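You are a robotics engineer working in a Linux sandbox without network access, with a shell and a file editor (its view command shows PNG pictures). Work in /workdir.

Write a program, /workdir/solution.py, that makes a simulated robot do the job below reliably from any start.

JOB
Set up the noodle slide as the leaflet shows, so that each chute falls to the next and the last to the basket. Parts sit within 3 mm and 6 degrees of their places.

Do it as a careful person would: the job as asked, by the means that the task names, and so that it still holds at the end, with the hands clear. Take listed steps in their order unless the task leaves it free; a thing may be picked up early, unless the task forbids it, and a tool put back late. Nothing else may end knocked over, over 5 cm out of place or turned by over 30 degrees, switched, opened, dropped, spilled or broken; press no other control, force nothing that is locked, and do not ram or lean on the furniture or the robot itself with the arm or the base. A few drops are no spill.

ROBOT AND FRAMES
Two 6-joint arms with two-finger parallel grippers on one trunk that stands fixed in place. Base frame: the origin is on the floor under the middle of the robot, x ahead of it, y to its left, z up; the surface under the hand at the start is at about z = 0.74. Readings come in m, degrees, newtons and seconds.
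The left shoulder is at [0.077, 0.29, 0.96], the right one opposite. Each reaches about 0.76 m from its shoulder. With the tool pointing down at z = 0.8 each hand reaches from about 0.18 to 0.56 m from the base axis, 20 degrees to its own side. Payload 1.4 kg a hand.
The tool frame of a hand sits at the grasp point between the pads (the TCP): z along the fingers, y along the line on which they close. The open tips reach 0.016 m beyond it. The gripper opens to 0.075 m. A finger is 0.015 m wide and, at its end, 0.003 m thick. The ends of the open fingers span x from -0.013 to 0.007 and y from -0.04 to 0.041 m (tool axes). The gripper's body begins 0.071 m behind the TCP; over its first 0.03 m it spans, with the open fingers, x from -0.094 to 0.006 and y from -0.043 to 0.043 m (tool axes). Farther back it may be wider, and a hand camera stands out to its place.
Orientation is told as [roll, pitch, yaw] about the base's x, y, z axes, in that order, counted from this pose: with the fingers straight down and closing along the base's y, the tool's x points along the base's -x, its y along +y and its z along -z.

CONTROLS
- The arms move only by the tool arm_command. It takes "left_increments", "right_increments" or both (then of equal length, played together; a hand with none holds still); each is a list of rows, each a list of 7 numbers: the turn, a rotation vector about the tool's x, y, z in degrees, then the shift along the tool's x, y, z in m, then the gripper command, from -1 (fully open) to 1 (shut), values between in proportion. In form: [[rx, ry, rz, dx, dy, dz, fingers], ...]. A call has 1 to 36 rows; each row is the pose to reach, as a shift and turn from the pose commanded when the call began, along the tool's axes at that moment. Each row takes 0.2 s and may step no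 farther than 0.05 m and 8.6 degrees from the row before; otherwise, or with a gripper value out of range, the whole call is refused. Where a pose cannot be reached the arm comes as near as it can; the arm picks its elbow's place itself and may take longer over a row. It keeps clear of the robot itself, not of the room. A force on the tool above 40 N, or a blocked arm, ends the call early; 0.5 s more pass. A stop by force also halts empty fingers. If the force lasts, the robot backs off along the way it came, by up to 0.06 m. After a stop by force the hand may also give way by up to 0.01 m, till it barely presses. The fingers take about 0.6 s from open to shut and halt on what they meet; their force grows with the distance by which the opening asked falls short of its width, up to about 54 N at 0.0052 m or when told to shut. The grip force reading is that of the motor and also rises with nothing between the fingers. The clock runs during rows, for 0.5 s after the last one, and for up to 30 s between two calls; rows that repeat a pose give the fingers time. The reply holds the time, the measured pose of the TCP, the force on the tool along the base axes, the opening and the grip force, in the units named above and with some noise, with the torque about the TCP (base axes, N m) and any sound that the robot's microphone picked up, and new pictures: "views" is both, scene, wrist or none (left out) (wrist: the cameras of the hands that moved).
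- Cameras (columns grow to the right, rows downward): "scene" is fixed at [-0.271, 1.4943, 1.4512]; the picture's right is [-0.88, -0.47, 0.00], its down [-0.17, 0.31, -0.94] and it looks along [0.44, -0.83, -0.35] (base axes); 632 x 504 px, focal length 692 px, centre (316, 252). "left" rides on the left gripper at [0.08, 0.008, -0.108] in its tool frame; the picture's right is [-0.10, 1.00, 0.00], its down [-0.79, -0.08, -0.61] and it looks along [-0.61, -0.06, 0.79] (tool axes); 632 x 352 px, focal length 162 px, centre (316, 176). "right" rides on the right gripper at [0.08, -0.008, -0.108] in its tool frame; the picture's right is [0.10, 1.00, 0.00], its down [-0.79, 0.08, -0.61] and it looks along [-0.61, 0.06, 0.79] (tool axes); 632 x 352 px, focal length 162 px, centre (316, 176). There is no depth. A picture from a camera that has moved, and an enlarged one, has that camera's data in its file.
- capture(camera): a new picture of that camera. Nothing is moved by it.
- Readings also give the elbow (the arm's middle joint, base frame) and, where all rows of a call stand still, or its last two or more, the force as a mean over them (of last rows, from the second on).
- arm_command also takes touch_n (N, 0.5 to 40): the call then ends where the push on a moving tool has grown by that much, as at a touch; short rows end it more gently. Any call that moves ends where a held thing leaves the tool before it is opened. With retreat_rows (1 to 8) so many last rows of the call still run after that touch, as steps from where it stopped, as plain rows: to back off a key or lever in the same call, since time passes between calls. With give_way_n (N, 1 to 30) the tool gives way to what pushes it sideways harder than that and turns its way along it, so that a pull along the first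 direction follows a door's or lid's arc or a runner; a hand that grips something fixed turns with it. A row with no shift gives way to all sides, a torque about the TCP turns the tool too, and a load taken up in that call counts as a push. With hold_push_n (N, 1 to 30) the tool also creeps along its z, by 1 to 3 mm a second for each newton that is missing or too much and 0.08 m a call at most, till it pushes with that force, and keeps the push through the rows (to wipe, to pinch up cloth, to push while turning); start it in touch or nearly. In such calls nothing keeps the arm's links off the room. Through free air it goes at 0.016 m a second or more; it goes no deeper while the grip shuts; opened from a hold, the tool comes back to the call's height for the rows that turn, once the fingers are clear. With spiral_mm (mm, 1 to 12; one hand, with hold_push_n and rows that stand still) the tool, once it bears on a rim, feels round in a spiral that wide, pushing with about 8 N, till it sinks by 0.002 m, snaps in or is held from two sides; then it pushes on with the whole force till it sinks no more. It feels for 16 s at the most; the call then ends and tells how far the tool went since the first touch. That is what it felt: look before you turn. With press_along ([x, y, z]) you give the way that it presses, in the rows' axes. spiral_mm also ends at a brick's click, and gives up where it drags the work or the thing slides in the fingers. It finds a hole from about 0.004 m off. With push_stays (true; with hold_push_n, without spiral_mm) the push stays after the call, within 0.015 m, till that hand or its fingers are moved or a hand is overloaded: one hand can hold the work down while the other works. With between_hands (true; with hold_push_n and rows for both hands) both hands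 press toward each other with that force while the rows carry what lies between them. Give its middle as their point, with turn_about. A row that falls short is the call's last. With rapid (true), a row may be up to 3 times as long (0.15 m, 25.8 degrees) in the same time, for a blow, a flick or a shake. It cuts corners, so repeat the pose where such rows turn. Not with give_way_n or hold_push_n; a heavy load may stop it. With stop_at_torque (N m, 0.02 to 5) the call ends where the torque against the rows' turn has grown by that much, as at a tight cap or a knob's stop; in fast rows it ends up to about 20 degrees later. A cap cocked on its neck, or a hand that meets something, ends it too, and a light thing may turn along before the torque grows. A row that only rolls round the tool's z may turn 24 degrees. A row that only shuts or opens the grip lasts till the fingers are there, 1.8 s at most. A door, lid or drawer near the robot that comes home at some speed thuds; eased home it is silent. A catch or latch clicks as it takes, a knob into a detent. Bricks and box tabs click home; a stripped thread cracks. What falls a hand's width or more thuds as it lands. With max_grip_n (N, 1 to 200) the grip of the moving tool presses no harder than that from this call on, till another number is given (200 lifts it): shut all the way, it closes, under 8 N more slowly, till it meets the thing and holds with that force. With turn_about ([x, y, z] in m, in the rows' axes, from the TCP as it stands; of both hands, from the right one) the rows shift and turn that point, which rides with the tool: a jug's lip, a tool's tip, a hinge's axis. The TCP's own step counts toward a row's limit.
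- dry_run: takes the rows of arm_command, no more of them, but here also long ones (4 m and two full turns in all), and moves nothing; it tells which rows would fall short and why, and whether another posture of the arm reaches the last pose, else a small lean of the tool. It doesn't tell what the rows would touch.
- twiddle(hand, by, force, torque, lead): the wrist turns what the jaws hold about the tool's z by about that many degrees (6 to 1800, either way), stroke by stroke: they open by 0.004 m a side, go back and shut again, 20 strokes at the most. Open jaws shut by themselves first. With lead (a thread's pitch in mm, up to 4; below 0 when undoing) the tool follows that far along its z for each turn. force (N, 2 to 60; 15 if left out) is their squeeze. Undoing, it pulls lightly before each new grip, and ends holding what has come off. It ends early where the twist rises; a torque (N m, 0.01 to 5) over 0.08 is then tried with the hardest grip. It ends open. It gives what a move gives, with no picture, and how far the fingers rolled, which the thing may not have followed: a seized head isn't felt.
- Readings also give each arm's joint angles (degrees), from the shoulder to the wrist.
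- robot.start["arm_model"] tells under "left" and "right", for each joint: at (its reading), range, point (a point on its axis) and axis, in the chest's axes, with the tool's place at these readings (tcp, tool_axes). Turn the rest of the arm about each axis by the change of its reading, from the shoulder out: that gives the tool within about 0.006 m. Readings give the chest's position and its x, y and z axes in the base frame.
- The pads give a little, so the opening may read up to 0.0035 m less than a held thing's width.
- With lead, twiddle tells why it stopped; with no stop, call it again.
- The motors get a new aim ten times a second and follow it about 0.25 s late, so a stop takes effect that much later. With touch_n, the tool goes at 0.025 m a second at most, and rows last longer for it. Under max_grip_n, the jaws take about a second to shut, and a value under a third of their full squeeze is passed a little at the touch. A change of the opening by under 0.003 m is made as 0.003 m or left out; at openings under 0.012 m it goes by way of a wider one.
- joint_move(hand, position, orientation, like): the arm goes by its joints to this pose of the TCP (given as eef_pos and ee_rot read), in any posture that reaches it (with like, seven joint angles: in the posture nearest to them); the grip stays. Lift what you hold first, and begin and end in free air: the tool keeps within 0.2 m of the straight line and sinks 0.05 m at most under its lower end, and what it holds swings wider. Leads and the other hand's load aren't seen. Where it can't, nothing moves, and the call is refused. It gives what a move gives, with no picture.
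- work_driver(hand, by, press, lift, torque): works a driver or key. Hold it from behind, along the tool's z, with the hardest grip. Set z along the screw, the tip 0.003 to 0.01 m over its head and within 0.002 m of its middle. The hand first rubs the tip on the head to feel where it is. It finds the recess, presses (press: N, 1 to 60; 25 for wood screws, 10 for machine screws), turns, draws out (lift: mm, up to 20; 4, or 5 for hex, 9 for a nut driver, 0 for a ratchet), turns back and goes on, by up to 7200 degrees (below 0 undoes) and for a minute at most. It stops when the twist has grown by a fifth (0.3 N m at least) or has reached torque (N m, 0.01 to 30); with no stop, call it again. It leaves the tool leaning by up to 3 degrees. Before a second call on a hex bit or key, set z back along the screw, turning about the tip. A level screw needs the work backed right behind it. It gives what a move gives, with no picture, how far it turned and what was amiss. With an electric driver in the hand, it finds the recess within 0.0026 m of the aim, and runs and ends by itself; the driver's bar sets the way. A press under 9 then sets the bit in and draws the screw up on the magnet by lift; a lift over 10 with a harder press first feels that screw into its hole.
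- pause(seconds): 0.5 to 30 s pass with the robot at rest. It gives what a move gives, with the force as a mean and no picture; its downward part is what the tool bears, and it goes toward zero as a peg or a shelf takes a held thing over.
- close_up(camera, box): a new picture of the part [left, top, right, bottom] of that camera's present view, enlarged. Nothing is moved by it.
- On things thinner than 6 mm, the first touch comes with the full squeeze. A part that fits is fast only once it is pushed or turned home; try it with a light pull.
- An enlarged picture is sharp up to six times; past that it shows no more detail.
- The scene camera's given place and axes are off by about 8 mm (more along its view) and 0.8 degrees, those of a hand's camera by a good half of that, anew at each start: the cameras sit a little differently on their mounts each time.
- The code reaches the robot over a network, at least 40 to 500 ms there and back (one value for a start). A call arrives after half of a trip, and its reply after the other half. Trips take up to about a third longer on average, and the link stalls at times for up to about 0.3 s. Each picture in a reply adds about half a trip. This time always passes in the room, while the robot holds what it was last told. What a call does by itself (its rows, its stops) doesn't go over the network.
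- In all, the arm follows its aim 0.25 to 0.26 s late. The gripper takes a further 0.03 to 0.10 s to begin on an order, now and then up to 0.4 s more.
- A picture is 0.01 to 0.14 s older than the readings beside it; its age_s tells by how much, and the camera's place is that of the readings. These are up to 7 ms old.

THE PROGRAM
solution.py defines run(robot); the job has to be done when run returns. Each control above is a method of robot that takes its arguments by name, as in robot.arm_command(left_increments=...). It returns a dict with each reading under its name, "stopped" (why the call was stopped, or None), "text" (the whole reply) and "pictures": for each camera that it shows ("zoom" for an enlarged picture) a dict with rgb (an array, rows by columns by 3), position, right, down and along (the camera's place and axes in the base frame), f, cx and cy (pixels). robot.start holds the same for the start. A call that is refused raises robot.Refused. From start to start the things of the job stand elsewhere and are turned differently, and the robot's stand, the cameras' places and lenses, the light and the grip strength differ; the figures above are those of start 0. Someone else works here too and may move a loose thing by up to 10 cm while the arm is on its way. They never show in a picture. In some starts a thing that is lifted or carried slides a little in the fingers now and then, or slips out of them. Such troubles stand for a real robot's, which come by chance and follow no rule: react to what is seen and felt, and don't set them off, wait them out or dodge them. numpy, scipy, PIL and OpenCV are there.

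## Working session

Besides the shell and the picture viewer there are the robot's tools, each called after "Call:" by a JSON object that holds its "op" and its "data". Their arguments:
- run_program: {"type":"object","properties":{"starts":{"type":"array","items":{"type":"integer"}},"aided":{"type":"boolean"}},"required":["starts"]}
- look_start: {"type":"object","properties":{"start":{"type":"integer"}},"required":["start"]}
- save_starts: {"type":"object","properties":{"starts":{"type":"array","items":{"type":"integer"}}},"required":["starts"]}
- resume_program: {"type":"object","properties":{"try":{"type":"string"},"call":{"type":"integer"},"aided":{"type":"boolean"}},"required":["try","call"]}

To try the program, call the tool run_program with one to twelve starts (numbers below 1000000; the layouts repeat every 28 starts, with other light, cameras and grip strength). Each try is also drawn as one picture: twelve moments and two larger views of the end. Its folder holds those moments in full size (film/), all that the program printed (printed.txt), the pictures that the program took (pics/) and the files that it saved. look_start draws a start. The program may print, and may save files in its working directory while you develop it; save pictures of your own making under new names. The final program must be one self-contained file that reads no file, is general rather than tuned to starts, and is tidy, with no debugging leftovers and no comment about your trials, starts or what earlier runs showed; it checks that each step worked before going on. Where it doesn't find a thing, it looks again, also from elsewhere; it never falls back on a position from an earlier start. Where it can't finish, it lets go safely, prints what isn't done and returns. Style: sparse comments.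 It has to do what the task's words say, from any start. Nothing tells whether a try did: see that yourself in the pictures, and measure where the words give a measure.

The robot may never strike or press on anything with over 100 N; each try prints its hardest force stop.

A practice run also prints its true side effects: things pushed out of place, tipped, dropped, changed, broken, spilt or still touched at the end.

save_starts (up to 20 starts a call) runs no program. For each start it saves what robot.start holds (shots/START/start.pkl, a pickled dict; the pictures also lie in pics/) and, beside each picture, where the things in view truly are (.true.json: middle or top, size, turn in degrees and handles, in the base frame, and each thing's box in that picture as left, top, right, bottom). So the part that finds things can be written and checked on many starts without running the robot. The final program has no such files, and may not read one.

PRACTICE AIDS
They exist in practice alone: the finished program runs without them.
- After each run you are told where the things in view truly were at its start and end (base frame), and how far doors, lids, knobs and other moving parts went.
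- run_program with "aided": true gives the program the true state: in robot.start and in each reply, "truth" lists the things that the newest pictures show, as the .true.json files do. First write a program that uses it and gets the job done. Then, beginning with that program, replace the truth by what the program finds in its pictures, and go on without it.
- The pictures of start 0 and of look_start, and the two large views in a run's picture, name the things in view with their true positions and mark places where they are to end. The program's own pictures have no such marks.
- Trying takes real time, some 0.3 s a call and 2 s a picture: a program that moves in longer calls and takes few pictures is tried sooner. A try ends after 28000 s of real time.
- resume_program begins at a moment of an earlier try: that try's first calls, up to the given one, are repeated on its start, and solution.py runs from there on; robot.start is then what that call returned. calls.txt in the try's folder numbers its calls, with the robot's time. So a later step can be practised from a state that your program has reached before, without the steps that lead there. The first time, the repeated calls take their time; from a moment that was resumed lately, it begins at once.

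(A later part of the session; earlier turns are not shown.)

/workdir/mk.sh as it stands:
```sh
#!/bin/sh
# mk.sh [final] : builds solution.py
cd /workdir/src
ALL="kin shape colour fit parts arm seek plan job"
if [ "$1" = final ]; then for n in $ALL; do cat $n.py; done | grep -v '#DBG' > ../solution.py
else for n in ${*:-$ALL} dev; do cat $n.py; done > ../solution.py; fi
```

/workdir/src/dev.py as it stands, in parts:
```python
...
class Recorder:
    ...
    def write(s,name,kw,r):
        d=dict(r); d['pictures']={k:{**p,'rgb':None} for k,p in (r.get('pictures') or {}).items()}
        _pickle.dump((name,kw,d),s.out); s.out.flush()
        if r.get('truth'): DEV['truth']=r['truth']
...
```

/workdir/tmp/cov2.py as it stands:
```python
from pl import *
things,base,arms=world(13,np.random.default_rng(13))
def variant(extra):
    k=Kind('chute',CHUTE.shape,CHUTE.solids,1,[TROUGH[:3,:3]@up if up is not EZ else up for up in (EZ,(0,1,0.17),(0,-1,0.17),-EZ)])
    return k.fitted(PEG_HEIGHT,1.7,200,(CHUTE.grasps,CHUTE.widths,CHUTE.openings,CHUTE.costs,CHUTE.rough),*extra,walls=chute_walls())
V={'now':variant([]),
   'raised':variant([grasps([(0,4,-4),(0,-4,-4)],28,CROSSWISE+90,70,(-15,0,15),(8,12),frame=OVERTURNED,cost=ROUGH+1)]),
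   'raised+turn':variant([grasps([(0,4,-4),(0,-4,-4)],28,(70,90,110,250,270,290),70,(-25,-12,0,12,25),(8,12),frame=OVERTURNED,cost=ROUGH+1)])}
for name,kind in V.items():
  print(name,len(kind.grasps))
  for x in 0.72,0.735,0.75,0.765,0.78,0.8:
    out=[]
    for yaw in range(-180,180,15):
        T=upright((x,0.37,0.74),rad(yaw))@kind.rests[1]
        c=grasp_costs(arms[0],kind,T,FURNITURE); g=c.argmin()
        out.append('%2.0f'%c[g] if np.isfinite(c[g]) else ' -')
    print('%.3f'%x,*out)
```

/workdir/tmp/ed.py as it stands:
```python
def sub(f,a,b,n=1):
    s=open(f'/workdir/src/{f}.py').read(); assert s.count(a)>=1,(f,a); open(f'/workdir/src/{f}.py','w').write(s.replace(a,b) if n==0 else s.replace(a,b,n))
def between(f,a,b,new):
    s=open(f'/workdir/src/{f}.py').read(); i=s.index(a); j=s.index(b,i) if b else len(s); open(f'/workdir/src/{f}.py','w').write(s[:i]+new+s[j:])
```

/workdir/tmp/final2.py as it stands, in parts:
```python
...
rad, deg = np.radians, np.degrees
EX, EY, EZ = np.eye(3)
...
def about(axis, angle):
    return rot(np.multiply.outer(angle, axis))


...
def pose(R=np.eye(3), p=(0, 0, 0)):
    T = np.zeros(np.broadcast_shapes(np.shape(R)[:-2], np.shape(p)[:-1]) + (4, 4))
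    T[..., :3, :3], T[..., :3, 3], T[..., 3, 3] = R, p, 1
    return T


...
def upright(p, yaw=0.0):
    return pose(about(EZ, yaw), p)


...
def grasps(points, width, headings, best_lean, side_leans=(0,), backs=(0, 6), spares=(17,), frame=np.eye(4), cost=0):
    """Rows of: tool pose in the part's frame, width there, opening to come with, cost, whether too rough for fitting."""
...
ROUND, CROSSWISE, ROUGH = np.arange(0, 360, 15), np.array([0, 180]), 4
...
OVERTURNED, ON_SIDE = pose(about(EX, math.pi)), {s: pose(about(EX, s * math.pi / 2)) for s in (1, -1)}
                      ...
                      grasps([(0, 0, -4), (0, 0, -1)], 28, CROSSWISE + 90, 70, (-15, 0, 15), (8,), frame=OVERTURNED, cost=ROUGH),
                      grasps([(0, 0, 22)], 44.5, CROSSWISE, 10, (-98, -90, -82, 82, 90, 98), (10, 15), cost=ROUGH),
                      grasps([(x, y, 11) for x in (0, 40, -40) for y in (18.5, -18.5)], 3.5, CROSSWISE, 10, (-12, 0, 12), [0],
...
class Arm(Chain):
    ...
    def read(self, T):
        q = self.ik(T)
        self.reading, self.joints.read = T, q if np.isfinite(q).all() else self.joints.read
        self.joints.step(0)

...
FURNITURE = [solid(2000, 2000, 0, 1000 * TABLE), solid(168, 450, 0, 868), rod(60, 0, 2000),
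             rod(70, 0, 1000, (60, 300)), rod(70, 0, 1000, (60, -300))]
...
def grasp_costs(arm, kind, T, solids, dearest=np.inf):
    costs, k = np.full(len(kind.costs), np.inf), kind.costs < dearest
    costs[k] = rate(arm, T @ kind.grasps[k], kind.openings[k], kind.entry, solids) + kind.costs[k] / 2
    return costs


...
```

```bash
cd /workdir && tail -60 runs/046_start225/log.txt | grep -vE 'snug|stock|seated|  go ' | cut -c1-190 | tail -30; grep -nE 'SETBACK|PICK|found|NOTE' runs/046_start225/log.txt | tail -50 | cut -c1-170; sed -n 1,234p src/seek.py
```

```text
[995 p394 1797s] find post
[995 p394 1797s] find cup
[995 p394 1797s] find basket
[995 p394 1797s] find pump
[995 p394 1797s] find spout 0.77(559 -146 746 y175 t1)*
[995 p394 1797s] find dish
[995 p394 1801s] find riser 0.84(593 -275 746 y-2 t0)*
[995 p394 1847s] SETBACK no chute within reach 
[998 p395 1854s] scene 0.91 418 (486 134 740 y169 t0)
[1025 p408 1880s] find red tray 0.89(518 -211 740 y-0 t1)* 0.48(517 -251 741 y0 t1) 0.45(517 -290 741 y0 t1)
[1025 p408 1881s] find brown tray 0.95(535 466 738 y-1 t0)* 0.49(535 525 739 y-1 t0) 0.49(535 509 738 y-1 t1)
[1025 p408 1889s] find leaflet
[1025 p408 1899s] find chute 0.93(725 372 752 y-110 t81)* 0.88(728 377 751 y61 t79) 0.87(728 377 751 y61 t80)
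[1025 p408 1899s] find post
[1025 p408 1899s] find cup
[1025 p408 1899s] find basket
[1025 p408 1899s] find pump
[1025 p408 1900s] find spout 0.79(559 -146 746 y175 t1)*
[1025 p408 1900s] find dish
[1025 p408 1904s] find riser 0.83(592 -276 747 y-4 t1)*
[1025 p408 1951s] SETBACK no chute within reach 
65:[57 p27 181s] PICK 0 pump right (585 -92 744 y90 t1) lean 30.53 40.0 False
209:[203 p58 370s] SETBACK the pump does not go in 
318:[313 p87 508s] PICK 1 basket left (549 572 748 y90 t1) lean 38.55 56.0 False
361:[353 p106 549s] PICK 2 cup right (444 -271 744 y-4 t1) lean 28.74 53.0 False
404:[392 p125 608s] PICK 3 cup right (507 -335 743 y13 t1) lean 29.23 53.0 False
448:[433 p143 680s] PICK 4 dish left (463 573 749 y-4 t1) lean 7.82 45.0 False
490:[475 p162 732s] PICK 5 post left (442 -81 750 y-1 t1) lean 30.49 26.0 False
529:[514 p181 781s] PICK 6 post left (441 -142 751 y89 t1) lean 30.89 26.0 False
570:[555 p200 832s] PICK 7 post right (514 -240 746 y60 t1) lean 23.0 26.0 False
613:[597 p219 884s] PICK 8 lowest chute left (532 402 745 y-91 t1) lean 20.19 40.0 False
617:[599 p220 887s] SETBACK the chute is not seen clearly 
667:[631 p235 1045s] PICK 8 lowest chute left (458 402 746 y-91 t1) lean 12.52 40.0 False
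706:[671 p254 1096s] PICK 9 post left (442 -202 752 y1 t1) lean 46.13 26.0 False
741:[709 p273 1138s] PICK 10 post right (494 -68 746 y25 t0) lean 30.05 26.0 False
778:[749 p292 1234s] PICK 11 middle chute left (556 486 747 y-88 t1) lean 15.97 41.0 (290 341 740 y90 t0)
797:[770 p296 1260s] PICK 11 middle chute left (290 342 740 y90 t1) lean 20.0 41.0 False
836:[812 p315 1302s] PICK 12 post right (583 -353 748 y71 t1) lean 30.05 26.0 False
876:[855 p333 1351s] PICK 13 highest chute left (607 401 745 y-91 t1) lean 36.91 41.0 False
886:[865 p335 1360s]   NOTE stopped in row 1 (left hand): the held thing left the tool; the commanded pose is now the measured one ['stopped in row 1 (left hand): the hel
887:[865 p335 1360s] SETBACK stopped in row 1 (left hand): the held thing left the tool; the commanded pose is now the measured one 
936:[897 p350 1538s] PICK 13 highest chute left (610 382 758 y-94 t67) lean 24.07 44.5 (409 -35 759 y180 t80)
944:[905 p352 1553s]   NOTE stopped in row 4 (left hand): the held thing left the tool; the commanded pose is now the measured one ['stopped in row 4 (left hand): the hel
945:[905 p352 1553s] SETBACK stopped in row 4 (left hand): the held thing left the tool; the commanded pose is now the measured one 
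991:[935 p366 1646s] SETBACK no chute within reach 
1037:[965 p380 1742s] SETBACK no chute within reach 
1083:[995 p394 1847s] SETBACK no chute within reach 
1129:[1025 p408 1951s] SETBACK no chute within reach 


# ------------------------------------------------------------- finding things

def sharpness(difference, level):
    contrast = difference / (6 + 0.07 * level)
    return contrast ** 2 / (1 + contrast ** 2)


class Survey:
    """Several views laid over each other on level planes: where edges and paints agree, something stands."""
    CELL, LAYER, BINS, TOP = 0.0025, 0.006, 8, 0.09

    def __init__(self, views, low, high):
        self.views, self.layers = views, {}
        self.cells = np.stack(np.meshgrid(*[np.arange(a, b, self.CELL) for a, b in zip(low, high)], indexing='ij'), -1)
        self.size = self.cells.shape[:2]
        self.likeness, self.clear = [(255 * likeness(v.smooth, v.grey)).astype(np.uint8) for v in views], []
        for view in views:
            clear = np.ones(view.rgb.shape[:2], np.float32)
            for body in view.screen:
                for triangle in view.project(apply(body.place(), body.shape.tris)):
                    cv2.fillConvexPoly(clear, triangle.astype(np.int32), 0)
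            self.clear.append(cv2.erode(clear, np.ones((9, 9)), borderValue=0))

    def showing(self, part):
        return [view for view in self.views if view.inside(view.project(apply(part.T, part.shape.middle)), -60)]

    def sights(self, z):
        """For each view: the block of cells it shows at this height, their pixels, and how much it counts there."""
        points = np.dstack([self.cells, np.full(self.size, z)])
        for k, view in enumerate(self.views):
            pixels, eye = view.project(points).astype(np.float32), view.camera.place()[:3, 3]
            weight = cv2.remap(self.clear[k], pixels, None, cv2.INTER_NEAREST) * ramp(norm(points - eye), 0.75, 0.3)
            for block in ndimage.find_objects((weight > 0).astype(int)):
                yield k, block, points[block], np.ascontiguousarray(pixels[block]), weight[block].astype(np.float32)

    def layer(self, n):
        """Maps of edges in each direction, then of each paint; from 0 to 255."""
        if n not in self.layers:
            total, count = np.zeros(self.size + (self.BINS + PAINTS,), np.float32), np.full(self.size, 0.02, np.float32)
            turn = np.arange(self.BINS) * math.pi / self.BINS
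            for k, block, _, pixels, weight in self.sights(TABLE + n * self.LAYER):
                rgb = cv2.remap(self.views[k].smooth, pixels, None, cv2.INTER_LINEAR, borderMode=cv2.BORDER_REPLICATE)
                gx, gy = (cv2.Sobel(rgb, -1, *order, scale=0.25) for order in ((0, 1), (1, 0)))
                way = np.arctan2(2 * (gx * gy).sum(2), (gx * gx - gy * gy).sum(2)) / 2
                steep = norm(np.hypot(gx, gy))
                edges = sharpness(steep, rgb.mean(2))[..., None] * np.cos(way[..., None] - turn, dtype=np.float32) ** 12
                edges = cv2.dilate(edges * (steep > 0.6 * cv2.dilate(steep, np.ones((3, 3))))[..., None], np.ones((3, 3)))
                paints = self.likeness[k][tuple(np.clip(pixels + 0.5, 0, self.views[k].size - 1).astype(int).T[::-1])].swapaxes(0, 1)
                paints = paints / np.float32(255)
                paints[..., OTHER] = np.minimum(edges[..., :3].max(2), edges[..., 3:6].max(2))
                total[block] += weight[..., None] * np.dstack([np.maximum(edges - 0.5 * np.roll(edges, self.BINS // 2, 2), 0), paints])
                count[block] += weight
            self.layers[n] = np.ascontiguousarray(np.moveaxis(255 * total / count[..., None], 2, 0), np.uint8)
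        return self.layers[n]

    def gather(self, points, channels, level):
        """The mean of the maps at these offsets from every cell."""
        total, (w, h) = np.zeros(self.size, np.uint16), self.size
        for (i, j), z, channel in zip(np.round(points[:, :2] / self.CELL).astype(int), points[:, 2], channels):
            if abs(i) < w and abs(j) < h:
                maps = self.layer(round((level + z - TABLE) / self.LAYER))[:, max(i, 0):w + min(i, 0), max(j, 0):h + min(j, 0)]
                total[max(-i, 0):w + min(-i, 0), max(-j, 0):h + min(-j, 0)] += maps[channel].max(0)
        return total / np.float32(255 * len(points))

    def scores(self, kind, rest, level):
        """How well the thing's outline from above and its paint suit each cell, for some yaws."""
        above = View(dict(rgb=np.zeros((400, 400, 3)), f=2000, cx=200, cy=200), Body(pose(np.diag([1, -1, -1]), 3 * EZ)), None)
        body = Body(rest, kind.shape)
        outline = Outline(above, body, [body], 3)
        rim, core = apply(rest, outline.P), apply(rest, kind.core)
        some = np.flatnonzero(outline.rim & (rim[:, 2] < self.TOP))
        some, core = some[::len(some) // 80 + 1], core[core[:, 2] < self.TOP]
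        rim, core, ways = rim[some], core[::len(core) // 40 + 1], np.arctan2(-outline.normal[some, 1], outline.normal[some, 0])
        span = np.diff(kind.yaws)[0] / (len(kind.turns) if abs(rest[2, 2]) > 0.99 else 1)
        yaws = kind.yaws[0] + np.linspace(0, span, int(span * norm(rim[:, :2]).max() / 0.006) + 2)[:-1]
        paints = [[self.BINS + p for p in kind.paints]] * len(core)
        for yaw in yaws:
            bins = np.round((ways + yaw) * self.BINS / math.pi).astype(int)[:, None] % self.BINS
            R = about(EZ, yaw)
            yield yaw, self.gather(rim @ R.T, bins, level) * self.gather(core @ R.T, paints, level)

    def poles(self, radius, level):
        """How much each cell looks like the foot of a white pole."""
        total, count = np.zeros(self.size, np.float32), np.full(self.size, 3, np.float32)
        for z in np.arange(0.03, 0.18, 0.025):
            for k, block, points, _, weight in self.sights(level + z):
                view = self.views[k]
                across = unit(np.cross(points - view.camera.place()[:3, 3], EZ))
                inner, outer = (radius - 0.002) * across, (radius + 0.002) * across
                a, b, c, d, middle, above = (
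                    cv2.remap(view.smooth, view.project(points + step).astype(np.float32), None, cv2.INTER_LINEAR)
                    for step in (-outer, -inner, inner, outer, 0, 0.012 * EZ))
                sides = np.minimum(sharpness(norm(a - b), b.mean(2)), sharpness(norm(d - c), c.mean(2)))
                even = 1 - sharpness(norm(middle - above), middle.mean(2))
                pole = sides * even * likeness(middle, view.grey)[..., WHITE] * ramp(np.minimum(b, c).mean(2) / (middle.mean(2) + 1), 0.3, 0.6)
                total[block] += weight * cv2.dilate(pole, np.ones((3, 3)))
                count[block] += weight
        yield 0.0, total / count

    def guesses(self, kind, rest, level):
        """The likeliest poses at each of the likeliest places."""
        standing = kind is RISER and rest[2, 2] > 0.9
        maps = self.poles(kind.shape.high[0], level) if standing else self.scores(kind, rest, level)
        yaws, scores = zip(*((yaw, ndimage.gaussian_filter(score, 0.7).astype(np.float16)) for yaw, score in maps))
        scores = np.array(scores)
        best = scores.max(0).astype(np.float32)
        peaks = np.argwhere((best == ndimage.maximum_filter(best, 9)) & (best > 0.1))
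        for i, j in peaks[np.argsort(-best[tuple(peaks.T)])[:80]]:
            near = scores[:, max(i - 4, 0):i + 5, max(j - 4, 0):j + 5].astype(np.float32)
            by_yaw = near.max((1, 2))
            tops = np.flatnonzero((by_yaw == ndimage.maximum_filter(by_yaw, 5, mode='wrap')) & (by_yaw > 0.7 * best[i, j]))
            tops = tops[np.argsort(-by_yaw[tops])[:2]]
            cells = [np.unravel_index(near[k].argmax(), near.shape[1:]) + np.maximum((i - 4, j - 4), 0) for k in tops]
            yield [upright((*self.cells[tuple(c)], level), yaws[k]) @ rest for k, c in zip(tops, cells)]


def level_at(points, things):
    """The height of the highest floor under these points."""
    return TABLE + max([t.kind.floor for t in things
                        if (np.abs(apply(inv(t.T), points)[..., :2]) < t.shape.high[:2]).all(-1).any()] + [0])


def overlap(part, things):
    points = apply(part.place(), part.kind.core)
    return max([np.mean(distance(points, block) < (-0.005 if thing.kind in FIXTURES[:2] else 0.001))
                for thing in things if thing is not part for block in thing.solids()] + [0])


def socket_shows(view, things, pump):
    """From -1 to 1: whether the pump's top is plain round a dark middle; 0 if it is hidden anyway."""
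    spots = grid(np.linspace(-0.017, 0.017, 25), np.linspace(-0.022, 0.022, 31), [PUMP_HEIGHT / 1000])
    (colours, seen), aside = view.sample(apply(pump.place(), spots), things), np.abs(spots[:, :2]).max(1)
    if seen.mean() < 0.5 or seen[aside < 0.0045].mean() < 0.5:
        return 0
    light = np.log(8 + colours.mean(1))
    middle, face = light[aside[seen] < 0.0045], light[aside[seen] > 0.008]
    dark, blotchy = np.median(face) - np.percentile(middle, 30), np.median(face) - np.percentile(face, 2.5)
    return 2 * ramp(dark - 1.8 * blotchy, 0, 0.25) - 1


def turned_round(view, things, chute):
    """Whether the chute lies end for end: its dam has the trough's tint, while other things show through its open end."""
    bowl = [(x, 0.017 * math.cos(a), -0.017 * math.sin(a)) for x in np.linspace(-0.07, 0.07, 15) for a in rad(np.arange(20, 161, 20))]
    mouth = grid([0.085], np.linspace(-0.014, 0.014, 11), np.linspace(-0.014, 0.003, 7))
    mouth, others, openness = mouth[norm(mouth[:, 1:]) < 0.0145], [t for t in things if t is not chute], []
    for T in chute.place(), chute.place() @ END_FOR_END:
        own, beyond = (chroma(view.sample(apply(T @ TROUGH, points), others + [Part(CHUTE, T)])[0]) for points in (bowl, mouth))
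        outward = unit(0.085 * EX - apply(inv(T @ TROUGH), view.camera.place()[:3, 3]))[0] > 0.3
        if outward and len(own) > 15 and len(beyond) > 10:
            red, blue = np.median(beyond, 0) - np.median(own, 0)
            openness.append(2 * max(ramp(abs(red), 0.08, 0.16), ramp(blue, 0.12, 0.2)) - 1)
        else:
            openness.append(0)
    return openness[1] > openness[0] + 0.5


def settle(views, things, part, starts, doubt, reaches):
    """Moves a part to the best fit from several starts."""
    tries, bodies = [], [t for t in things if t is not part] + [part]
    for part.T in starts:
        fit(views, bodies, [part], [part], doubt, reaches)
        worth = part.detail
        if part.kind is CHUTE:  # tilted, a chute looks much like itself end for end
            worth -= 0.3 * min(tilt_of(part.T), rad(10)) + 0.2 * (len(views) == 1 and turned_round(views[0], bodies, part))
        if part.kind is PUMP and len(views) == 1:
            worth += 0.2 * socket_shows(views[0], bodies, part)
        tries.append((worth, dict(vars(part))))
    vars(part).update(max(tries, key=lambda t: t[0])[1])
    return part


def lookalikes(part):
    """Poses that a rough look may have mistaken for the part's."""
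    kind, poses = part.kind, part.T @ upright((0, 0, 0), rad([0, 30, -30] if len(part.kind.turns) == 4 else [0]))
    if kind is CHUTE:
        poses, foot = [part.T, part.T @ END_FOR_END], apply(part.T, TROUGH[:3, 3]) - TROUGH[:3, 3]
        return poses + [upright(foot, yaw_of(T)) for T in poses if tilt_of(part.T) < rad(20)]
    if kind is RISER:
        return [part.T @ shift(z=z) for z in ((0, 0.02, -0.02, 0.04, -0.04) if tilt_of(part.T) > rad(30) else (0,))]
    flips = {PUMP: [90, 180, 270], POST: [180] * int(tilt_of(part.T) > rad(30))}.get(kind, [])
    return [T @ shift(z=0.025) @ pose(about(EX, rad(angle))) @ shift(z=-0.025) for angle in [0] + flips for T in poses]


def tumble(views, things, part):
    """Tries a part as leaning on something. Gives the doubt that goes with that, if it then suits the views better."""
    before, floor = dict(vars(part)), apply(part.T, part.shape.points)[:, 2].min()
    place, doubt = np.r_[apply(part.T, part.shape.middle)[:2], floor], level_doubt(part.T, [0.008, 0.008, 0.005], [12, 12, 15])
    tips = rot(np.r_[grid(*[[-0.35, 0, 0.35]] * 2, [0]), grid(*[[-0.12, 0.12]] * 2, [0])])
    settle(views, things, part, [moved(part.kind.resting(R @ part.T[:3, :3]), place) for R in tips], doubt, (20, 10, 5, 3))
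    if part.detail > before['detail'] + 0.06 and apply(part.T, part.shape.points)[:, 2].min() > TABLE - 0.005:
        return doubt
    vars(part).update(before)


def candidates(survey, things, kind, rest, height, tilt, most):
    """Parts fitted at the likeliest places. Any long edge looks like a lying riser, so each edge gets only one try."""
    tried, slender = [], kind is RISER and rest[2, 2] < 0.9
    for starts in survey.guesses(kind, rest, height):
        part = Part(kind, starts[0])
        centre, leaning = apply(part.T, kind.shape.middle), tilt > 5
        level = height if leaning else level_at(centre if kind in STOCK else apply(part.T, kind.core), things)
        starts = [moved(T, (level - height) * EZ) for T in starts]
        part.T = starts[0]
        free = overlap(part, things + tried if slender else things) < (0.3 if leaning else 0.1)
        if free and abs(level - height) < 0.01 and (level == TABLE or kind in STOCK) and len(tried) < most + 20 * slender:
            doubt = level_doubt(part.T, [0.006, 0.006, 0.006 if leaning else 0.002], [tilt, tilt, 15])
            tried.append(settle(survey.showing(part), things, part, starts, doubt, (10, 5, 3)))
    return tried


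def find(survey, things, kind, count, enough):
    """Adds up to `count` things of a kind; it is sought lying in other ways, on the base or leaning only if need be."""
    found, parts, loose = [], [], kind in STOCK

    def accept(least):
        parts.sort(key=lambda part: -part.match)
        for part in parts:
            if len(found) < count and part.match > least and part.seen > 30 and part not in found and overlap(part, found) < 0.1:
                found.append(part)

    for rests, height, tilt in ((kind.rests[:1], 0.003, 1.5), (kind.rests[1:], 0.003, 1.5),
                                (kind.rests * loose, BASE.floor, 1.5), (kind.leanings() * loose, 0.004, 12)):
        if len(found) < count:
            parts += [part for rest in rests
                      for part in candidates(survey, things + found, kind, rest, TABLE + height, tilt, count - len(found) + 3)]
            accept(0.75)
    if len(found) < count and loose:
        for part in [part for part in parts if part not in found and overlap(part, found) < 0.1][:count - len(found) + 3]:
            tumble(survey.showing(part), things + found, part)
    accept(enough)
    say('find', kind.name, *['%.2f%s%s' % (p.match, where(p.T), '*' * (p in found)) for p in parts[:count + 2] if p.match > 0.4])  #DBG
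    things += found
```

```bash
cd /workdir/tmp && python3 - <<'EOF'
import re
s=open('cov2.py').read()
a=s.index("V={"); b=s.index("for name,kind")
s=s[:a]+"""V={'turn only':variant([grasps([(0,0,-4)],28,(70,110,250,290),70,(-25,-12,0,12,25),(8,),frame=OVERTURNED,cost=ROUGH+1)]),
   'raised+turn 8':variant([grasps([(0,3,-4),(0,-3,-4)],28,(70,90,110,250,270,290),70,(-25,-12,0,12,25),(8,),frame=OVERTURNED,cost=ROUGH+1)]),
   'raised+turn 8b':variant([grasps([(0,3,-3),(0,-3,-3)],28,(70,90,110,250,270,290),70,(-20,0,20),(8,),frame=OVERTURNED,cost=ROUGH+1)])}
"""+s[b:]
s=s.replace("0.72,0.735,0.75,0.765,0.78,0.8","0.735,0.75,0.765,0.78")
s+="""
  T=upright((0.725,0.372,0.74),rad(-110))@kind.rests[1]
  for rest in kind.rests[1:3]:
    T=upright((0,0,0),rad(-110))@rest
    if T[0,2]>0.5:
      print('rest z',T[2,3])
      for p in (0.725,0.372,0.752),(0.725,0.372,0.755),(0.735,0.372,0.752):
        T[:3,3]=p; c=grasp_costs(arms[0],kind,T,FURNITURE); print('   225:',p,np.isfinite(c).sum(),c.min().round(1))
"""
open('cov2.py','w').write(s)
EOF
time python3 cov2.py
```

```text
turn only 2485
0.735  3  3  3  3  3  3  3  3  3  3  3  3  3  3  3  4  4  7  7  7  7  4  4  3
0.750  4  3  3  3  3  3  3  3  3  3  3  3  4  3  4  4  - 11  7  8  -  -  4  4
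0.765  4  3  3  3  3  3  3  3  3  3  3  3  4  5  4  7  -  - 16  -  -  -  8  5
0.780  5  4  3  3  3  3  3  3  3  3  3  4  4  -  -  -  -  -  -  -  -  -  -  -
rest z 0.014016594243414464
   225: (0.725, 0.372, 0.752) 0 inf
   225: (0.725, 0.372, 0.755) 0 inf
   225: (0.735, 0.372, 0.752) 0 inf
raised+turn 8 2645
0.735  3  3  3  3  3  3  3  3  3  3  3  3  3  3  3  4  4  7  7  7  7  4  4  3
0.750  4  3  3  3  3  3  3  3  3  3  3  3  4  3  4  4  - 11  7  8  -  -  4  4
0.765  4  3  3  3  3  3  3  3  3  3  3  3  4  5  4  7  -  - 16  -  -  -  8  5
0.780  5  4  3  3  3  3  3  3  3  3  3  4  4  -  -  -  -  -  -  -  -  -  -  -
rest z 0.014016594243414464
   225: (0.725, 0.372, 0.752) 0 inf
   225: (0.725, 0.372, 0.755) 0 inf
   225: (0.735, 0.372, 0.752) 0 inf
raised+turn 8b 2617
0.735  3  3  3  3  3  3  3  3  3  3  3  3  3  3  3  4  4  7  7  7  7  4  4  3
0.750  4  3  3  3  3  3  3  3  3  3  3  3  4  3  4  4  - 11  7  8  -  -  4  4
0.765  4  3  3  3  3  3  3  3  3  3  3  3  4  5  4  7  -  - 16  -  -  -  8  5
0.780  5  4  3  3  3  3  3  3  3  3  3  4  4  -  -  -  -  -  -  -  -  -  -  -
rest z 0.014016594243414464
   225: (0.725, 0.372, 0.752) 0 inf
   225: (0.725, 0.372, 0.755) 0 inf
   225: (0.735, 0.372, 0.752) 0 inf
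real	0m12.015s
user	0m11.833s
sys	0m0.345s
```

```bash
cd /workdir/tmp && python3 - <<'EOF'
s=open('cov2.py').read()
a=s.index("V={"); b=s.index("for name,kind")
s=s[:a]+"""def fine(points,headings,sides,backs,offs):
    return [grasps(points,28,headings,70,sides,backs,frame=OVERTURNED@pose(about(EX,rad(o))),cost=ROUGH+1) for o in offs]
V={'half step':variant(fine([(0,0,-4)],CROSSWISE+90,(-25,-12,0,12,25),(8,),[3.75])),
   'half step raised':variant(fine([(0,3,-4),(0,-3,-4)],CROSSWISE+90,(-25,-12,0,12,25),(8,),[3.75])),
   'half step raised 10':variant(fine([(0,3,-4),(0,-3,-4)],CROSSWISE+90,(-25,-12,0,12,25),(10,),[0,3.75])),
   'half step raised 10 turn':variant(fine([(0,3,-4),(0,-3,-4)],(75,90,105,255,270,285),(-25,-12,0,12,25),(10,),[0,3.75])),
}
"""+s[b:]
open('cov2.py','w').write(s)
EOF
time python3 cov2.py
```

```text
half step 2412
0.735  3  3  3  3  3  3  3  3  3  3  3  3  3  3  3  4  4  7  7  7  7  4  4  3
0.750  4  3  3  3  3  3  3  3  3  3  3  3  4  3  4  4  - 11  7  8  -  -  4  4
0.765  4  3  3  3  3  3  3  3  3  3  3  3  4  5  4  7  -  - 16  -  -  -  8  5
0.780  5  4  3  3  3  3  3  3  3  3  3  4  4  -  -  -  -  -  -  -  -  -  -  -
rest z 0.014016594243414464
   225: (0.725, 0.372, 0.752) 0 inf
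   225: (0.725, 0.372, 0.755) 0 inf
   225: (0.735, 0.372, 0.752) 0 inf
half step raised 2447
0.735  3  3  3  3  3  3  3  3  3  3  3  3  3  3  3  4  4  7  7  7  7  4  4  3
0.750  4  3  3  3  3  3  3  3  3  3  3  3  4  3  4  4  - 11  7  8  -  -  4  4
0.765  4  3  3  3  3  3  3  3  3  3  3  3  4  5  4  7  -  - 16  -  -  -  8  5
0.780  5  4  3  3  3  3  3  3  3  3  3  4  4  -  -  -  -  -  -  -  -  -  -  -
rest z 0.014016594243414464
   225: (0.725, 0.372, 0.752) 0 inf
   225: (0.725, 0.372, 0.755) 0 inf
   225: (0.735, 0.372, 0.752) 0 inf
half step raised 10 2641
0.735  3  3  3  3  3  3  3  3  3  3  3  3  3  3  3  4  4  7  7  7  7  4  4  3
0.750  4  3  3  3  3  3  3  3  3  3  3  3  4  3  4  4  - 11  7  8  -  -  4  4
0.765  4  3  3  3  3  3  3  3  3  3  3  3  4  5  4  7  -  - 16  -  -  -  8  5
0.780  5  4  3  3  3  3  3  3  3  3  3  4  4  -  -  -  -  -  -  -  -  -  -  -
rest z 0.014016594243414464
   225: (0.725, 0.372, 0.752) 0 inf
   225: (0.725, 0.372, 0.755) 0 inf
   225: (0.735, 0.372, 0.752) 0 inf
half step raised 10 turn 3219
0.735  3  3  3  3  3  3  3  3  3  3  3  3  3  3  3  4  4  7  7  7  7  4  4  3
0.750  4  3  3  3  3  3  3  3  3  3  3  3  4  3  4  4  7  7  7  7  7  9  4  4
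0.765  4  3  3  3  3  3  3  3  3  3  3  3  4  5  4  7  8  7  7  7  8  -  8  5
0.780  5  4  3  3  3  3  3  3  3  3  3  4  4  -  -  -  - 10 11  8 15  -  -  -
rest z 0.014016594243414464
   225: (0.725, 0.372, 0.752) 4 7.5
   225: (0.725, 0.372, 0.755) 4 6.8
   225: (0.735, 0.372, 0.752) 3 7.6
real	0m15.817s
user	0m15.455s
sys	0m0.348s
```

```bash
cd /workdir/tmp && python3 - <<'EOF'
s=open('cov2.py').read()
a=s.index("V={"); b=s.index("for name,kind")
s=s[:a]+"""H=(75,90,105,255,270,285); S=(-25,-12,0,12,25)
V={'a':variant(fine([(0,3,-4),(0,-3,-4)],H,S,(10,),[0])),
   'b':variant(fine([(0,3,-1),(0,-3,-1)],H,S,(8,),[0])),
   'c':variant(fine([(0,3,-2),(0,-3,-2)],H,S,(9,),[0])),
   'd':variant(fine([(0,4,-2),(0,-4,-2)],(70,90,110,250,270,290),S,(9,),[0])),
}
"""+s[b:]
open('cov2.py','w').write(s)
EOF
time python3 cov2.py
```

```text
a 2801
0.735  3  3  3  3  3  3  3  3  3  3  3  3  3  3  3  4  4  7  7  7  7  4  4  3
0.750  4  3  3  3  3  3  3  3  3  3  3  3  4  3  4  4  8  8  7  7  7  9  4  4
0.765  4  3  3  3  3  3  3  3  3  3  3  3  4  5  4  7 15  9  7  7  8  -  8  5
0.780  5  4  3  3  3  3  3  3  3  3  3  4  4  -  -  -  -  - 11  8 15  -  -  -
rest z 0.014016594243414464
   225: (0.725, 0.372, 0.752) 2 7.5
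   225: (0.725, 0.372, 0.755) 2 6.8
   225: (0.735, 0.372, 0.752) 2 7.6
b 2999
0.735  3  3  3  3  3  3  3  3  3  3  3  3  3  3  3  4  4  7  7  7  7  4  4  3
0.750  4  3  3  3  3  3  3  3  3  3  3  3  4  3  4  4  8  7  7  7  7  9  4  4
0.765  4  3  3  3  3  3  3  3  3  3  3  3  4  5  4  7  9  8  7  7  8  -  8  5
0.780  5  4  3  3  3  3  3  3  3  3  3  4  4  -  -  -  - 10  8  9 13  -  -  -
rest z 0.014016594243414464
   225: (0.725, 0.372, 0.752) 0 inf
   225: (0.725, 0.372, 0.755) 5 7.0
   225: (0.735, 0.372, 0.752) 0 inf
c 2953
0.735  3  3  3  3  3  3  3  3  3  3  3  3  3  3  3  4  4  7  7  7  7  4  4  3
0.750  4  3  3  3  3  3  3  3  3  3  3  3  4  3  4  4  8  7  7  7  7  8  4  4
0.765  4  3  3  3  3  3  3  3  3  3  3  3  4  5  4  7 14  8  7  7  8  -  8  5
0.780  5  4  3  3  3  3  3  3  3  3  3  4  4  -  -  -  -  -  8  8 13  -  -  -
rest z 0.014016594243414464
   225: (0.725, 0.372, 0.752) 0 inf
   225: (0.725, 0.372, 0.755) 4 6.8
   225: (0.735, 0.372, 0.752) 0 inf
d 2979
0.735  3  3  3  3  3  3  3  3  3  3  3  3  3  3  3  4  4  7  7  7  7  4  4  3
0.750  4  3  3  3  3  3  3  3  3  3  3  3  4  3  4  4  7  7  7  7  7  8  4  4
0.765  4  3  3  3  3  3  3  3  3  3  3  3  4  5  4  7  9  7  7  7  8  9  8  5
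0.780  5  4  3  3  3  3  3  3  3  3  3  4  4  -  -  -  -  9  8  8  9  -  -  -
rest z 0.014016594243414464
   225: (0.725, 0.372, 0.752) 2 7.3
   225: (0.725, 0.372, 0.755) 5 6.7
   225: (0.735, 0.372, 0.752) 1 7.9
real	0m16.446s
user	0m16.118s
sys	0m0.354s
```

```bash
cd /workdir/tmp && python3 - <<'EOF'
from ed import *
sub('parts',"""                      grasps([(0, 0, 22)], 44.5,""","""                      grasps([(0, 3, -4), (0, -3, -4)], 28, (75, 90, 105, 255, 270, 285), 70, (-25, -12, 0, 12, 25), (10,),
                             frame=OVERTURNED, cost=ROUGH + 2),
                      grasps([(0, 0, 22)], 44.5,""")
EOF
cd .. && ./mk.sh && sed -n '930,938p' runs/046_start225/calls.txt
```

```text
930 1997.3 s arm_command
931 1997.4 s close_up
932 2000.1 s arm_command
933 2000.2 s close_up
934 2004.3 s arm_command
935 2004.3 s close_up
936 2036.0 s arm_command
937 2037.6 s arm_command
938 2037.6 s close_up
```

Call:
{"op": "resume_program", "data": {"try": "046_start225", "call": 934, "aided": true}}

```text
start 225: the program crashed; ended at 2004 s after 0 calls; force stops 0; side effects: none; picture: runs/048_start225/film.png
truly, at the start (base frame, m): noodle slide base middle [0.484, 0.135, 0.757], turned 169.0 degrees; post piece middle [0.439, -0.08, 0.776], turned -90.0 degrees; bamboo chute middle [0.457, 0.403, 0.77], turned -91.0 degrees; post piece middle [0.584, -0.351, 0.776], turned -109.0 degrees; post piece middle [0.439, -0.14, 0.776], turned -90.0 degrees; bamboo chute middle [0.531, 0.402, 0.77], turned -91.0 degrees; post piece middle [0.493, -0.067, 0.776], turned -65.0 degrees; post piece middle [0.439, -0.2, 0.776], turned -90.0 degrees; post piece middle [0.515, -0.238, 0.776], turned -122.0 degrees; bamboo chute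 middle [0.605, 0.401, 0.77], turned -91.0 degrees; dipping cup middle [0.445, -0.27, 0.77], turned -90.0 degrees; dipping cup middle [0.507, -0.332, 0.77], turned -90.0 degrees; noodle basket middle [0.548, 0.57, 0.764], turned -91.0 degrees; spring onion dish middle [0.463, 0.571, 0.757], turned -91.0 degrees; water pump middle [0.583, -0.09, 0.77], turned -90.0 degrees; riser pipe middle [0.592, -0.275, 0.848], turned -90.0 degrees
truly, at the end (base frame, m): noodle slide base middle [0.485, 0.135, 0.757], turned 169.0 degrees; post piece middle [0.533, 0.197, 0.793], turned -101.0 degrees; bamboo chute middle [0.533, 0.196, 0.837], turned 169.0 degrees; post piece middle [0.468, 0.052, 0.893], turned -101.0 degrees; post piece middle [0.573, 0.092, 0.793], turned -13.0 degrees; bamboo chute middle [0.573, 0.091, 0.887], turned 77.0 degrees; post piece middle [0.468, 0.052, 0.843], turned -101.0 degrees; post piece middle [0.573, 0.092, 0.843], turned -13.0 degrees; post piece middle [0.468, 0.052, 0.793], turned -11.0 degrees; bamboo chute middle [0.746, 0.365, 0.758], turned -109.0 degrees; dipping cup middle [0.443, 0.136, 0.779], turned -38.0 degrees; dipping cup middle [0.374, 0.149, 0.779], turned -74.0 degrees; noodle basket middle [0.411, 0.22, 0.765], turned 168.0 degrees; spring onion dish middle [0.51, 0.122, 0.766], turned -112.0 degrees; water pump middle [0.351, 0.076, 0.771], turned -11.0 degrees; riser pipe middle [0.592, -0.275, 0.848], turned -90.0 degrees
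Traceback (most recent call last):
  File "solution.py", line 2274, in run
    try: _run(robot if DEV.get('replay') else Recorder(robot))
         ~~~~^^^^^^^^^^^^^^^^^^^^^^^^^^^^^^^^^^^^^^^^^^^^^^^^^
  File "solution.py", line 2242, in run
    Job(robot).work()
    ~~~^^^^^^^
  File "solution.py", line 1620, in __init__
    self.arms = [Arm(robot, side, self.belief) for side in ('left', 'right')]
                 ~~~^^^^^^^^^^^^^^^^^^^^^^^^^^
  File "solution.py", line 991, in __init__
    self.mount = inv(self.reading) @ camera_of(robot.start['pictures'][side])
                                               ~~~~~~~~~~~~~~~~~~~~~~~^^^^^^
KeyError: 'left'
```

```bash
cd /workdir && for f in src/xr.py src/xq.py tmp/mkr.py; do echo "## $f"; cat $f; done; ls runs | tail -30 | tr '\n' ' '
```

```text
## src/xr.py


_S={'arms': [[[-0.007293545350866808, 0.004323133824009657, 0.006675897159957216, -0.003578949487136911, 0.03226577257631241, -0.009174705349010265], [[0.9999999999249802, -8.166980687444891e-06, 9.129066372132049e-06, -7.076769206044958e-06], [8.166979847419536e-06, 0.9999999999666459, 9.20538426672438e-08, 5.8644342361154244e-08], [-9.129067123629514e-06, -9.1979285759251e-08, 0.9999999999583257, 9.927170486723343e-06], [0.0, 0.0, 0.0, 1.0]], [[0.9999605857437431, -0.0014485510745086238, -0.008759489643763588, 0.0012571577504153202], [0.0014130557356270004, 0.9999907717768148, -0.004057047535319185, -0.0007487915553766428], [0.008765285649804725, 0.004044509982725678, 0.9999534047676841, -0.00021095665311982105], [0.0, 0.0, 0.0, 1.0]], [0.43911254842194813, -0.6134565390714677, 0.44097669572031606, 0.4495304560155665, 0.008661804666044094, 0.007504546174349031]], [[-0.020760617309606946, 0.005862238708759912, 0.003090998815924466, 0.05568449775180393, 0.007989503724982253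, -0.019585189068370503], [[0.9999999989859044, 4.502322648445074e-05, 1.0488709631189245e-06, 4.799185434549271e-06], [-4.502320651460475e-05, 0.9999999988053546, -1.9031623353365837e-05, 7.697496641633059e-07], [-1.049727826954645e-06, 1.903157611053188e-05, 0.9999999998183488, 9.852859737231954e-06], [0.0, 0.0, 0.0, 1.0]], [[0.9999491341129653, 0.0037511227031510603, -0.00936259927514327, 5.469610810145324e-05], [-0.0037049410480484686, 0.9999809097750902, 0.004945047745689394, 0.0005154171890906744], [0.009380970021884398, -0.0049101083330784995, 0.9999439425475833, 0.0006801827595503624], [0.0, 0.0, 0.0, 1.0]], [-0.2571370206433292, 0.7697025585008594, -0.941367993837976, 1.207885841354072, 0.009209126584662788, 0.0070525601975150905]]], 'things': [('base', [[0.06123252861812812, 0.9981198501950804, 0.0027096283088813102, 0.5273890843936203], [-0.9981223643235639, 0.06122808594730037, 0.001693318737097867, -0.03022927719064819], [0.0015242296892232308, -0.0028082268021276543, 0.999994895280007, 0.7400326452081114], [0.0, 0.0, 0.0, 1.0]]), ('pump', [[0.06432401754179616, 0.9979290637134407, -6.755213217684043e-05, 0.6206235934740345], [-0.9979204885051295, 0.06432374517266777, 0.004141790509270231, -0.1452523635933849], [0.0041375583311493045, -0.0001990049486312622, 0.9999914204672341, 0.7459334564077604], [0.0, 0.0, 0.0, 1.0]]), ('red tray', [[0.9998124503495402, 0.01921651703121419, -0.002406158606081337, 0.5037164984690232], [-0.01918871590950333, 0.9997543912089975, 0.01108830194721947, -0.37089093578602267], [0.0026186461755911255, -0.011040051246139774, 0.999935627908462, 0.7412347974199999], [0.0, 0.0, 0.0, 1.0]]), ('brown tray', [[0.9999183333398894, 0.012631832839258, 0.0019399613138317525, 0.5143417599768884], [-0.012626346398271744, 0.9999163226507142, -0.0028147954283777444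, 0.3087705955751692], [-0.0019753550083392714, 0.0027900709298885277, 0.9999941567213267, 0.7393918469827758], [0.0, 0.0, 0.0, 1.0]]), ('leaflet', [[0.9993205036970074, 0.024137766227146553, 0.02785496602623791, 0.7078153100966172], [-0.024167000317524185, 0.9997076809322274, 0.000713288693669912, -0.08483170262550373], [-0.027829606292796, -0.001385974989440313, 0.9996117206630364, 0.7441465788413064], [0.0, 0.0, 0.0, 1.0]]), ('spout', [[-0.9958810002679431, -0.09028566914112506, 0.008338540223603023, 0.5998550194313035], [0.09037913277354949, -0.9958397692096769, 0.011608893983443369, -0.36004608065031907], [0.007255733210534878, 0.012314706986242685, 0.9998978459459853, 0.7457154782256448], [0.0, 0.0, 0.0, 1.0]]), ('riser', [[0.8775755857774507, 0.4738455214045966, 0.0730172109311944, 0.5818720472307938], [-0.47068157059228943, 0.8804716237668596, -0.056820584704201836, -0.4382788803122289], [-0.09121376185719239, 0.015496502384643998, 0.9957107552204624, 0.7500384745356466], [0.0, 0.0, 0.0, 1.0]]), ('basket', [[0.05592959378068347, 0.9984302332494187, 0.002991633839763189, 0.4634374997222392], [-0.9984260560368539, 0.055916378610523995, 0.004332346910655826, -0.12592835489794446], [0.004158264806075276, -0.0032292315785711575, 0.9999861403525572, 0.7464680121244855], [0.0, 0.0, 0.0, 1.0]]), ('cup', [[0.037959604861618194, 0.9992643896661143, 0.0054541675762236706, 0.5384214605860559], [-0.9992787760874677, 0.0379644717673267, -0.0007915456632935132, -0.07094415307285498], [-0.000998027985085683, -0.005420187139536242, 0.9999848126404235, 0.7541717670077337], [0.0, 0.0, 0.0, 1.0]]), ('cup', [[0.03422852304154453, 0.9993991750699868, 0.005449502712773777, 0.5430824821384987], [-0.9994135492722301, 0.03423335927578506, -0.0007966453135150958, -0.1420573353068736], [-0.0009827214533911263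, -0.005419038855472348, 0.9999848340232055, 0.754279555205947], [0.0, 0.0, 0.0, 1.0]]), ('dish', [[0.06153436585303387, 0.9981049633646096, 6.26577090513749e-05, 0.5347506967542892], [-0.998102805692275, 0.06153410199576296, 0.002084121100274072, -0.0026008228552724354], [0.0020763160285768877, -0.00019078390546871463, 0.9999978262542578, 0.754065985831731], [0.0, 0.0, 0.0, 1.0]]), ('post', [[0.06514011048808256, 0.997870046073986, 0.0034838418300219345, 0.4557399483912797], [-0.9978731605839553, 0.06513100613869066, 0.002665975530589572, 0.0004474747070948408], [0.002433391001924164, -0.003650094198519736, 0.9999903776639885, 0.7623054527774921], [0.0, 0.0, 0.0, 1.0]]), ('post', [[0.0740123566471724, 0.997244105520249, 0.0051346926532409454, 0.5467870517267198], [-0.997252331034861, 0.07399471150662433, 0.0035455485564068944, 0.06620521779498284], [0.003155837297160881, -0.00538299862185881, 0.9999805318188852, 0.7619207763536724], [0.0, 0.0, 0.0, 1.0]]), ('post', [[0.07217232199241408, 0.9973872980348435, 0.003119880922311187, 0.6124091536575786], [-0.9973834155482391, 0.07215822326356598, 0.004417375323623301, -0.02495102249167394], [0.004180708974286605, -0.003430529724616439, 0.9999853764622112, 0.7618578812156581], [0.0, 0.0, 0.0, 1.0]]), ('chute', [[0.07916375670944868, 0.9968427016084432, 0.006142301980728384, 0.455945703797807], [-0.9968601630879016, 0.0791515849521457, 0.002200419938301567, 0.0003824403057653772], [0.0017072996189402719, -0.0062972096628984165, 0.9999787149127048, 0.8123183715347884], [0.0, 0.0, 0.0, 1.0]]), ('post', [[0.06593242732556046, 0.9977990418118238, 0.00707016169255118, 0.5469103521285159], [-0.997824041592132, 0.0659285568616781, 0.0007793656767293551, 0.06649857483598737], [0.0003115247682929545, -0.0071061627856123435, 0.9999747023814017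, 0.8119978723605356], [0.0, 0.0, 0.0, 1.0]]), ('post', [[0.030448604822269364, 0.9995351669924256, 0.0015272229016349299, 0.6124480910622616], [-0.9995324475453324, 0.030444190192256398, 0.0028350639407978217, -0.024647820601750175], [0.002787251045016235, -0.0016128325863976765, 0.9999948149878821, 0.8119216414999947], [0.0, 0.0, 0.0, 1.0]]), ('chute', [[-0.9980794416705403, 0.06178671082719066, 0.004453142684900679, 0.5471390231895926], [-0.061784281490213366, -0.9980892938760317, 0.0006811833531633906, 0.0667296995112007], [0.004486722116763974, 0.0004047408796405953, 0.9999898527032448, 0.8618973378261655], [0.0, 0.0, 0.0, 1.0]]), ('post', [[0.03091305628209426, 0.9995215418733476, 0.0010345445454135657, 0.6126565265623319], [-0.9995203568936808, 0.030911066135709174, 0.0018873646857868122, -0.024389597167338094], [0.0018544827859513376, -0.0010923925440107485, 0.9999976837833752, 0.8618811747527626], [0.0, 0.0, 0.0, 1.0]]), ('chute', [[-0.06990858244196038, -0.9975466994615025, 0.003656842136182424, 0.6129098706910955], [0.9975521117683568, -0.069902126086131, 0.0018646916915672851, -0.024347006871699276], [-0.0016044960023557414, 0.003778248548201094, 0.9999915751797489, 0.9118077565026103], [0.0, 0.0, 0.0, 1.0]])], 'origin': [[0.8565558921590467, 0.5109801675037815, 0.07218914063366186, 0.5813382836796219], [-0.5088719656009492, 0.8595870218521393, -0.04647014621019086, -0.4389201318341803], [-0.08579817150176326, 0.003069247656536501, 0.9963078106116485, 0.750201890128305], [0.0, 0.0, 0.0, 1.0]], 'cam': [[-0.28814051737535723, -0.06749022834346237, 0.9552068421681267, 0.45956327484681614], [0.9575047074682168, -0.007138871879324409, 0.2883292764956034, -0.47798933113371195], [-0.012640309444301008, 0.9976943948857464, 0.06667920958375206, 0.8126045287785724], [0.0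, 0.0, 0.0, 1.0]], 'fingers': [[-0.5459618164398765, -0.24458134865294948, 0.8013149561070048, 0.5868402973270662], [-0.0808643293170003, 0.9673578003398423, 0.2401662889869599, -0.44326840646412546], [-0.833898468180493, 0.06632382688567065, -0.5479183285430956, 0.818065880854331], [0.0, 0.0, 0.0, 1.0]], 'hand': [[-0.5543438420656412, -0.23851811352388003, 0.7973782128230695, 0.5864954747998675], [-0.07934396710414054, 0.9688373938034766, 0.23464577399191405, -0.443959375134336], [-0.8284970969460785, 0.06680728919135179, -0.5559940165710622, 0.8183730771964263], [0.0, 0.0, 0.0, 1.0]]}
_UP=True
def _run(robot):
    r=robot.pause(seconds=0.5); r['pictures']={c:robot.capture(camera=c)['pictures'][c] for c in ('scene','left','right')}; robot.start=r
    job=Job(robot); K={k.name:k for k in (*STOCK,*FIXTURES,BASE)}
    for a,(e,h,f,q) in zip(job.arms,_S['arms']):
        a.joints.error=np.array(e); a.joints.step(0); a.hand.T=np.array(h); a.fingers.T=np.array(f)
    arm=job.arms[1]; arm.hand.T=inv(arm.joints.T)@np.array(_S['hand']); arm.fingers.T=inv(np.array(_S['hand']))@np.array(_S['fingers']); arm.eye.camera.T=inv(np.array(_S['hand']))@np.array(_S['cam'])
    say('hand',mmdeg(offset(np.eye(4),arm.hand.T)))
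    job.things=[Part(K[a],np.array(T)) for a,T in _S['things']]; part=[t for t in job.things if t.kind is RISER][0]
    part.T=inv(arm.fingers.place())@part.T; part.parent=arm.fingers; arm.held=part; arm.opening=0; arm.held_width=arm.width; job.belief.add(part,spread(0.001,1))
    job.origin=np.array(_S['origin'])
    if not _UP: job.origin=upright(job.origin[:3,3],yaw_of(job.origin))
    try: job.draw_out(arm,arm.target,0.032)
    except Setback as e: say('SETBACK',e)
    robot.capture(camera='right'); print(open('log.txt').read()[-1500:])
## src/xq.py


_plan=plan
def plan(arms,things,parts,slot,shunned=()):
    keep('plan',dict(n=DEV['calls'],things=[(t.kind.name,t.place(),t in parts) for t in things],slot=slot,shunned=[(a.side,g) for a,g in shunned],
        arms=[(a.joints.error.copy(),a.hand.T,a.fingers.T,a.q) for a in arms]))
    if len(shunned)>6: raise KeyboardInterrupt
    return _plan(arms,things,parts,slot,shunned)
_run2=run
def run(robot):
    try: _run2(robot)
    except KeyboardInterrupt: pass
## tmp/mkr.py
# builds src/xr.py: state of 041:23 after the grip (call 959)
from show import *
K=pickle.load(open('/workdir/runs/041_start23/kept.pkl','rb'))['plan']; k=[k for k in K if k['n']<=955][-1]
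snaps=stream('/workdir/runs/041_start23/snaps.pkl'); s=[s for s in snaps if s[0]==960][-1]; s0=[s for s in snaps if s[0]==956][-1]
calls=stream('/workdir/runs/041_start23/calls.pkl'); pic=calls[960][2]['pictures']['zoom']
S=dict(arms=[[np.asarray(x).tolist() for x in a] for a in k['arms']],things=[(a,T.tolist()) for a,T,_ in s[6]],origin=[T for a,T,x in s0[6] if x][0].tolist(),cam=s[1].tolist(),
   fingers=[P for kk,P in s[5] if not isinstance(kk,str)][0].tolist(),hand=[P for kk,P in s[5] if kk=='palm'][0].tolist())
open('/workdir/src/xr.py','w').write('''

_S=%r
_UP=%s
def _run(robot):
    r=robot.pause(seconds=0.5); r['pictures']={c:robot.capture(camera=c)['pictures'][c] for c in ('scene','left','right')}; robot.start=r
    job=Job(robot); K={k.name:k for k in (*STOCK,*FIXTURES,BASE)}
    for a,(e,h,f,q) in zip(job.arms,_S['arms']):
        a.joints.error=np.array(e); a.joints.step(0); a.hand.T=np.array(h); a.fingers.T=np.array(f)
    arm=job.arms[1]; arm.hand.T=inv(arm.joints.T)@np.array(_S['hand']); arm.fingers.T=inv(np.array(_S['hand']))@np.array(_S['fingers']); arm.eye.camera.T=inv(np.array(_S['hand']))@np.array(_S['cam'])
    say('hand',mmdeg(offset(np.eye(4),arm.hand.T)))
    job.things=[Part(K[a],np.array(T)) for a,T in _S['things']]; part=[t for t in job.things if t.kind is RISER][0]
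    part.T=inv(arm.fingers.place())@part.T; part.parent=arm.fingers; arm.held=part; arm.opening=0; arm.held_width=arm.width; job.belief.add(part,spread(0.001,1))
    job.origin=np.array(_S['origin'])
    if not _UP: job.origin=upright(job.origin[:3,3],yaw_of(job.origin))
    try: job.draw_out(arm,arm.target,0.032)
    except Setback as e: say('SETBACK',e)
    robot.capture(camera='right'); print(open('log.txt').read()[-1500:])
'''%(S,sys.argv[1]))
044_start23 045_start202 045_start203 045_start209 045_start211 045_start212 045_start214 045_start219 045_start223 046_start224 046_start225 046_start226 046_start227 046_start228 046_start229 046_start232 046_start233 046_start234 046_start235 047_start236 047_start237 047_start238 047_start239 047_start240 047_start241 047_start242 047_start243 047_start244 047_start245 048_start225 
```

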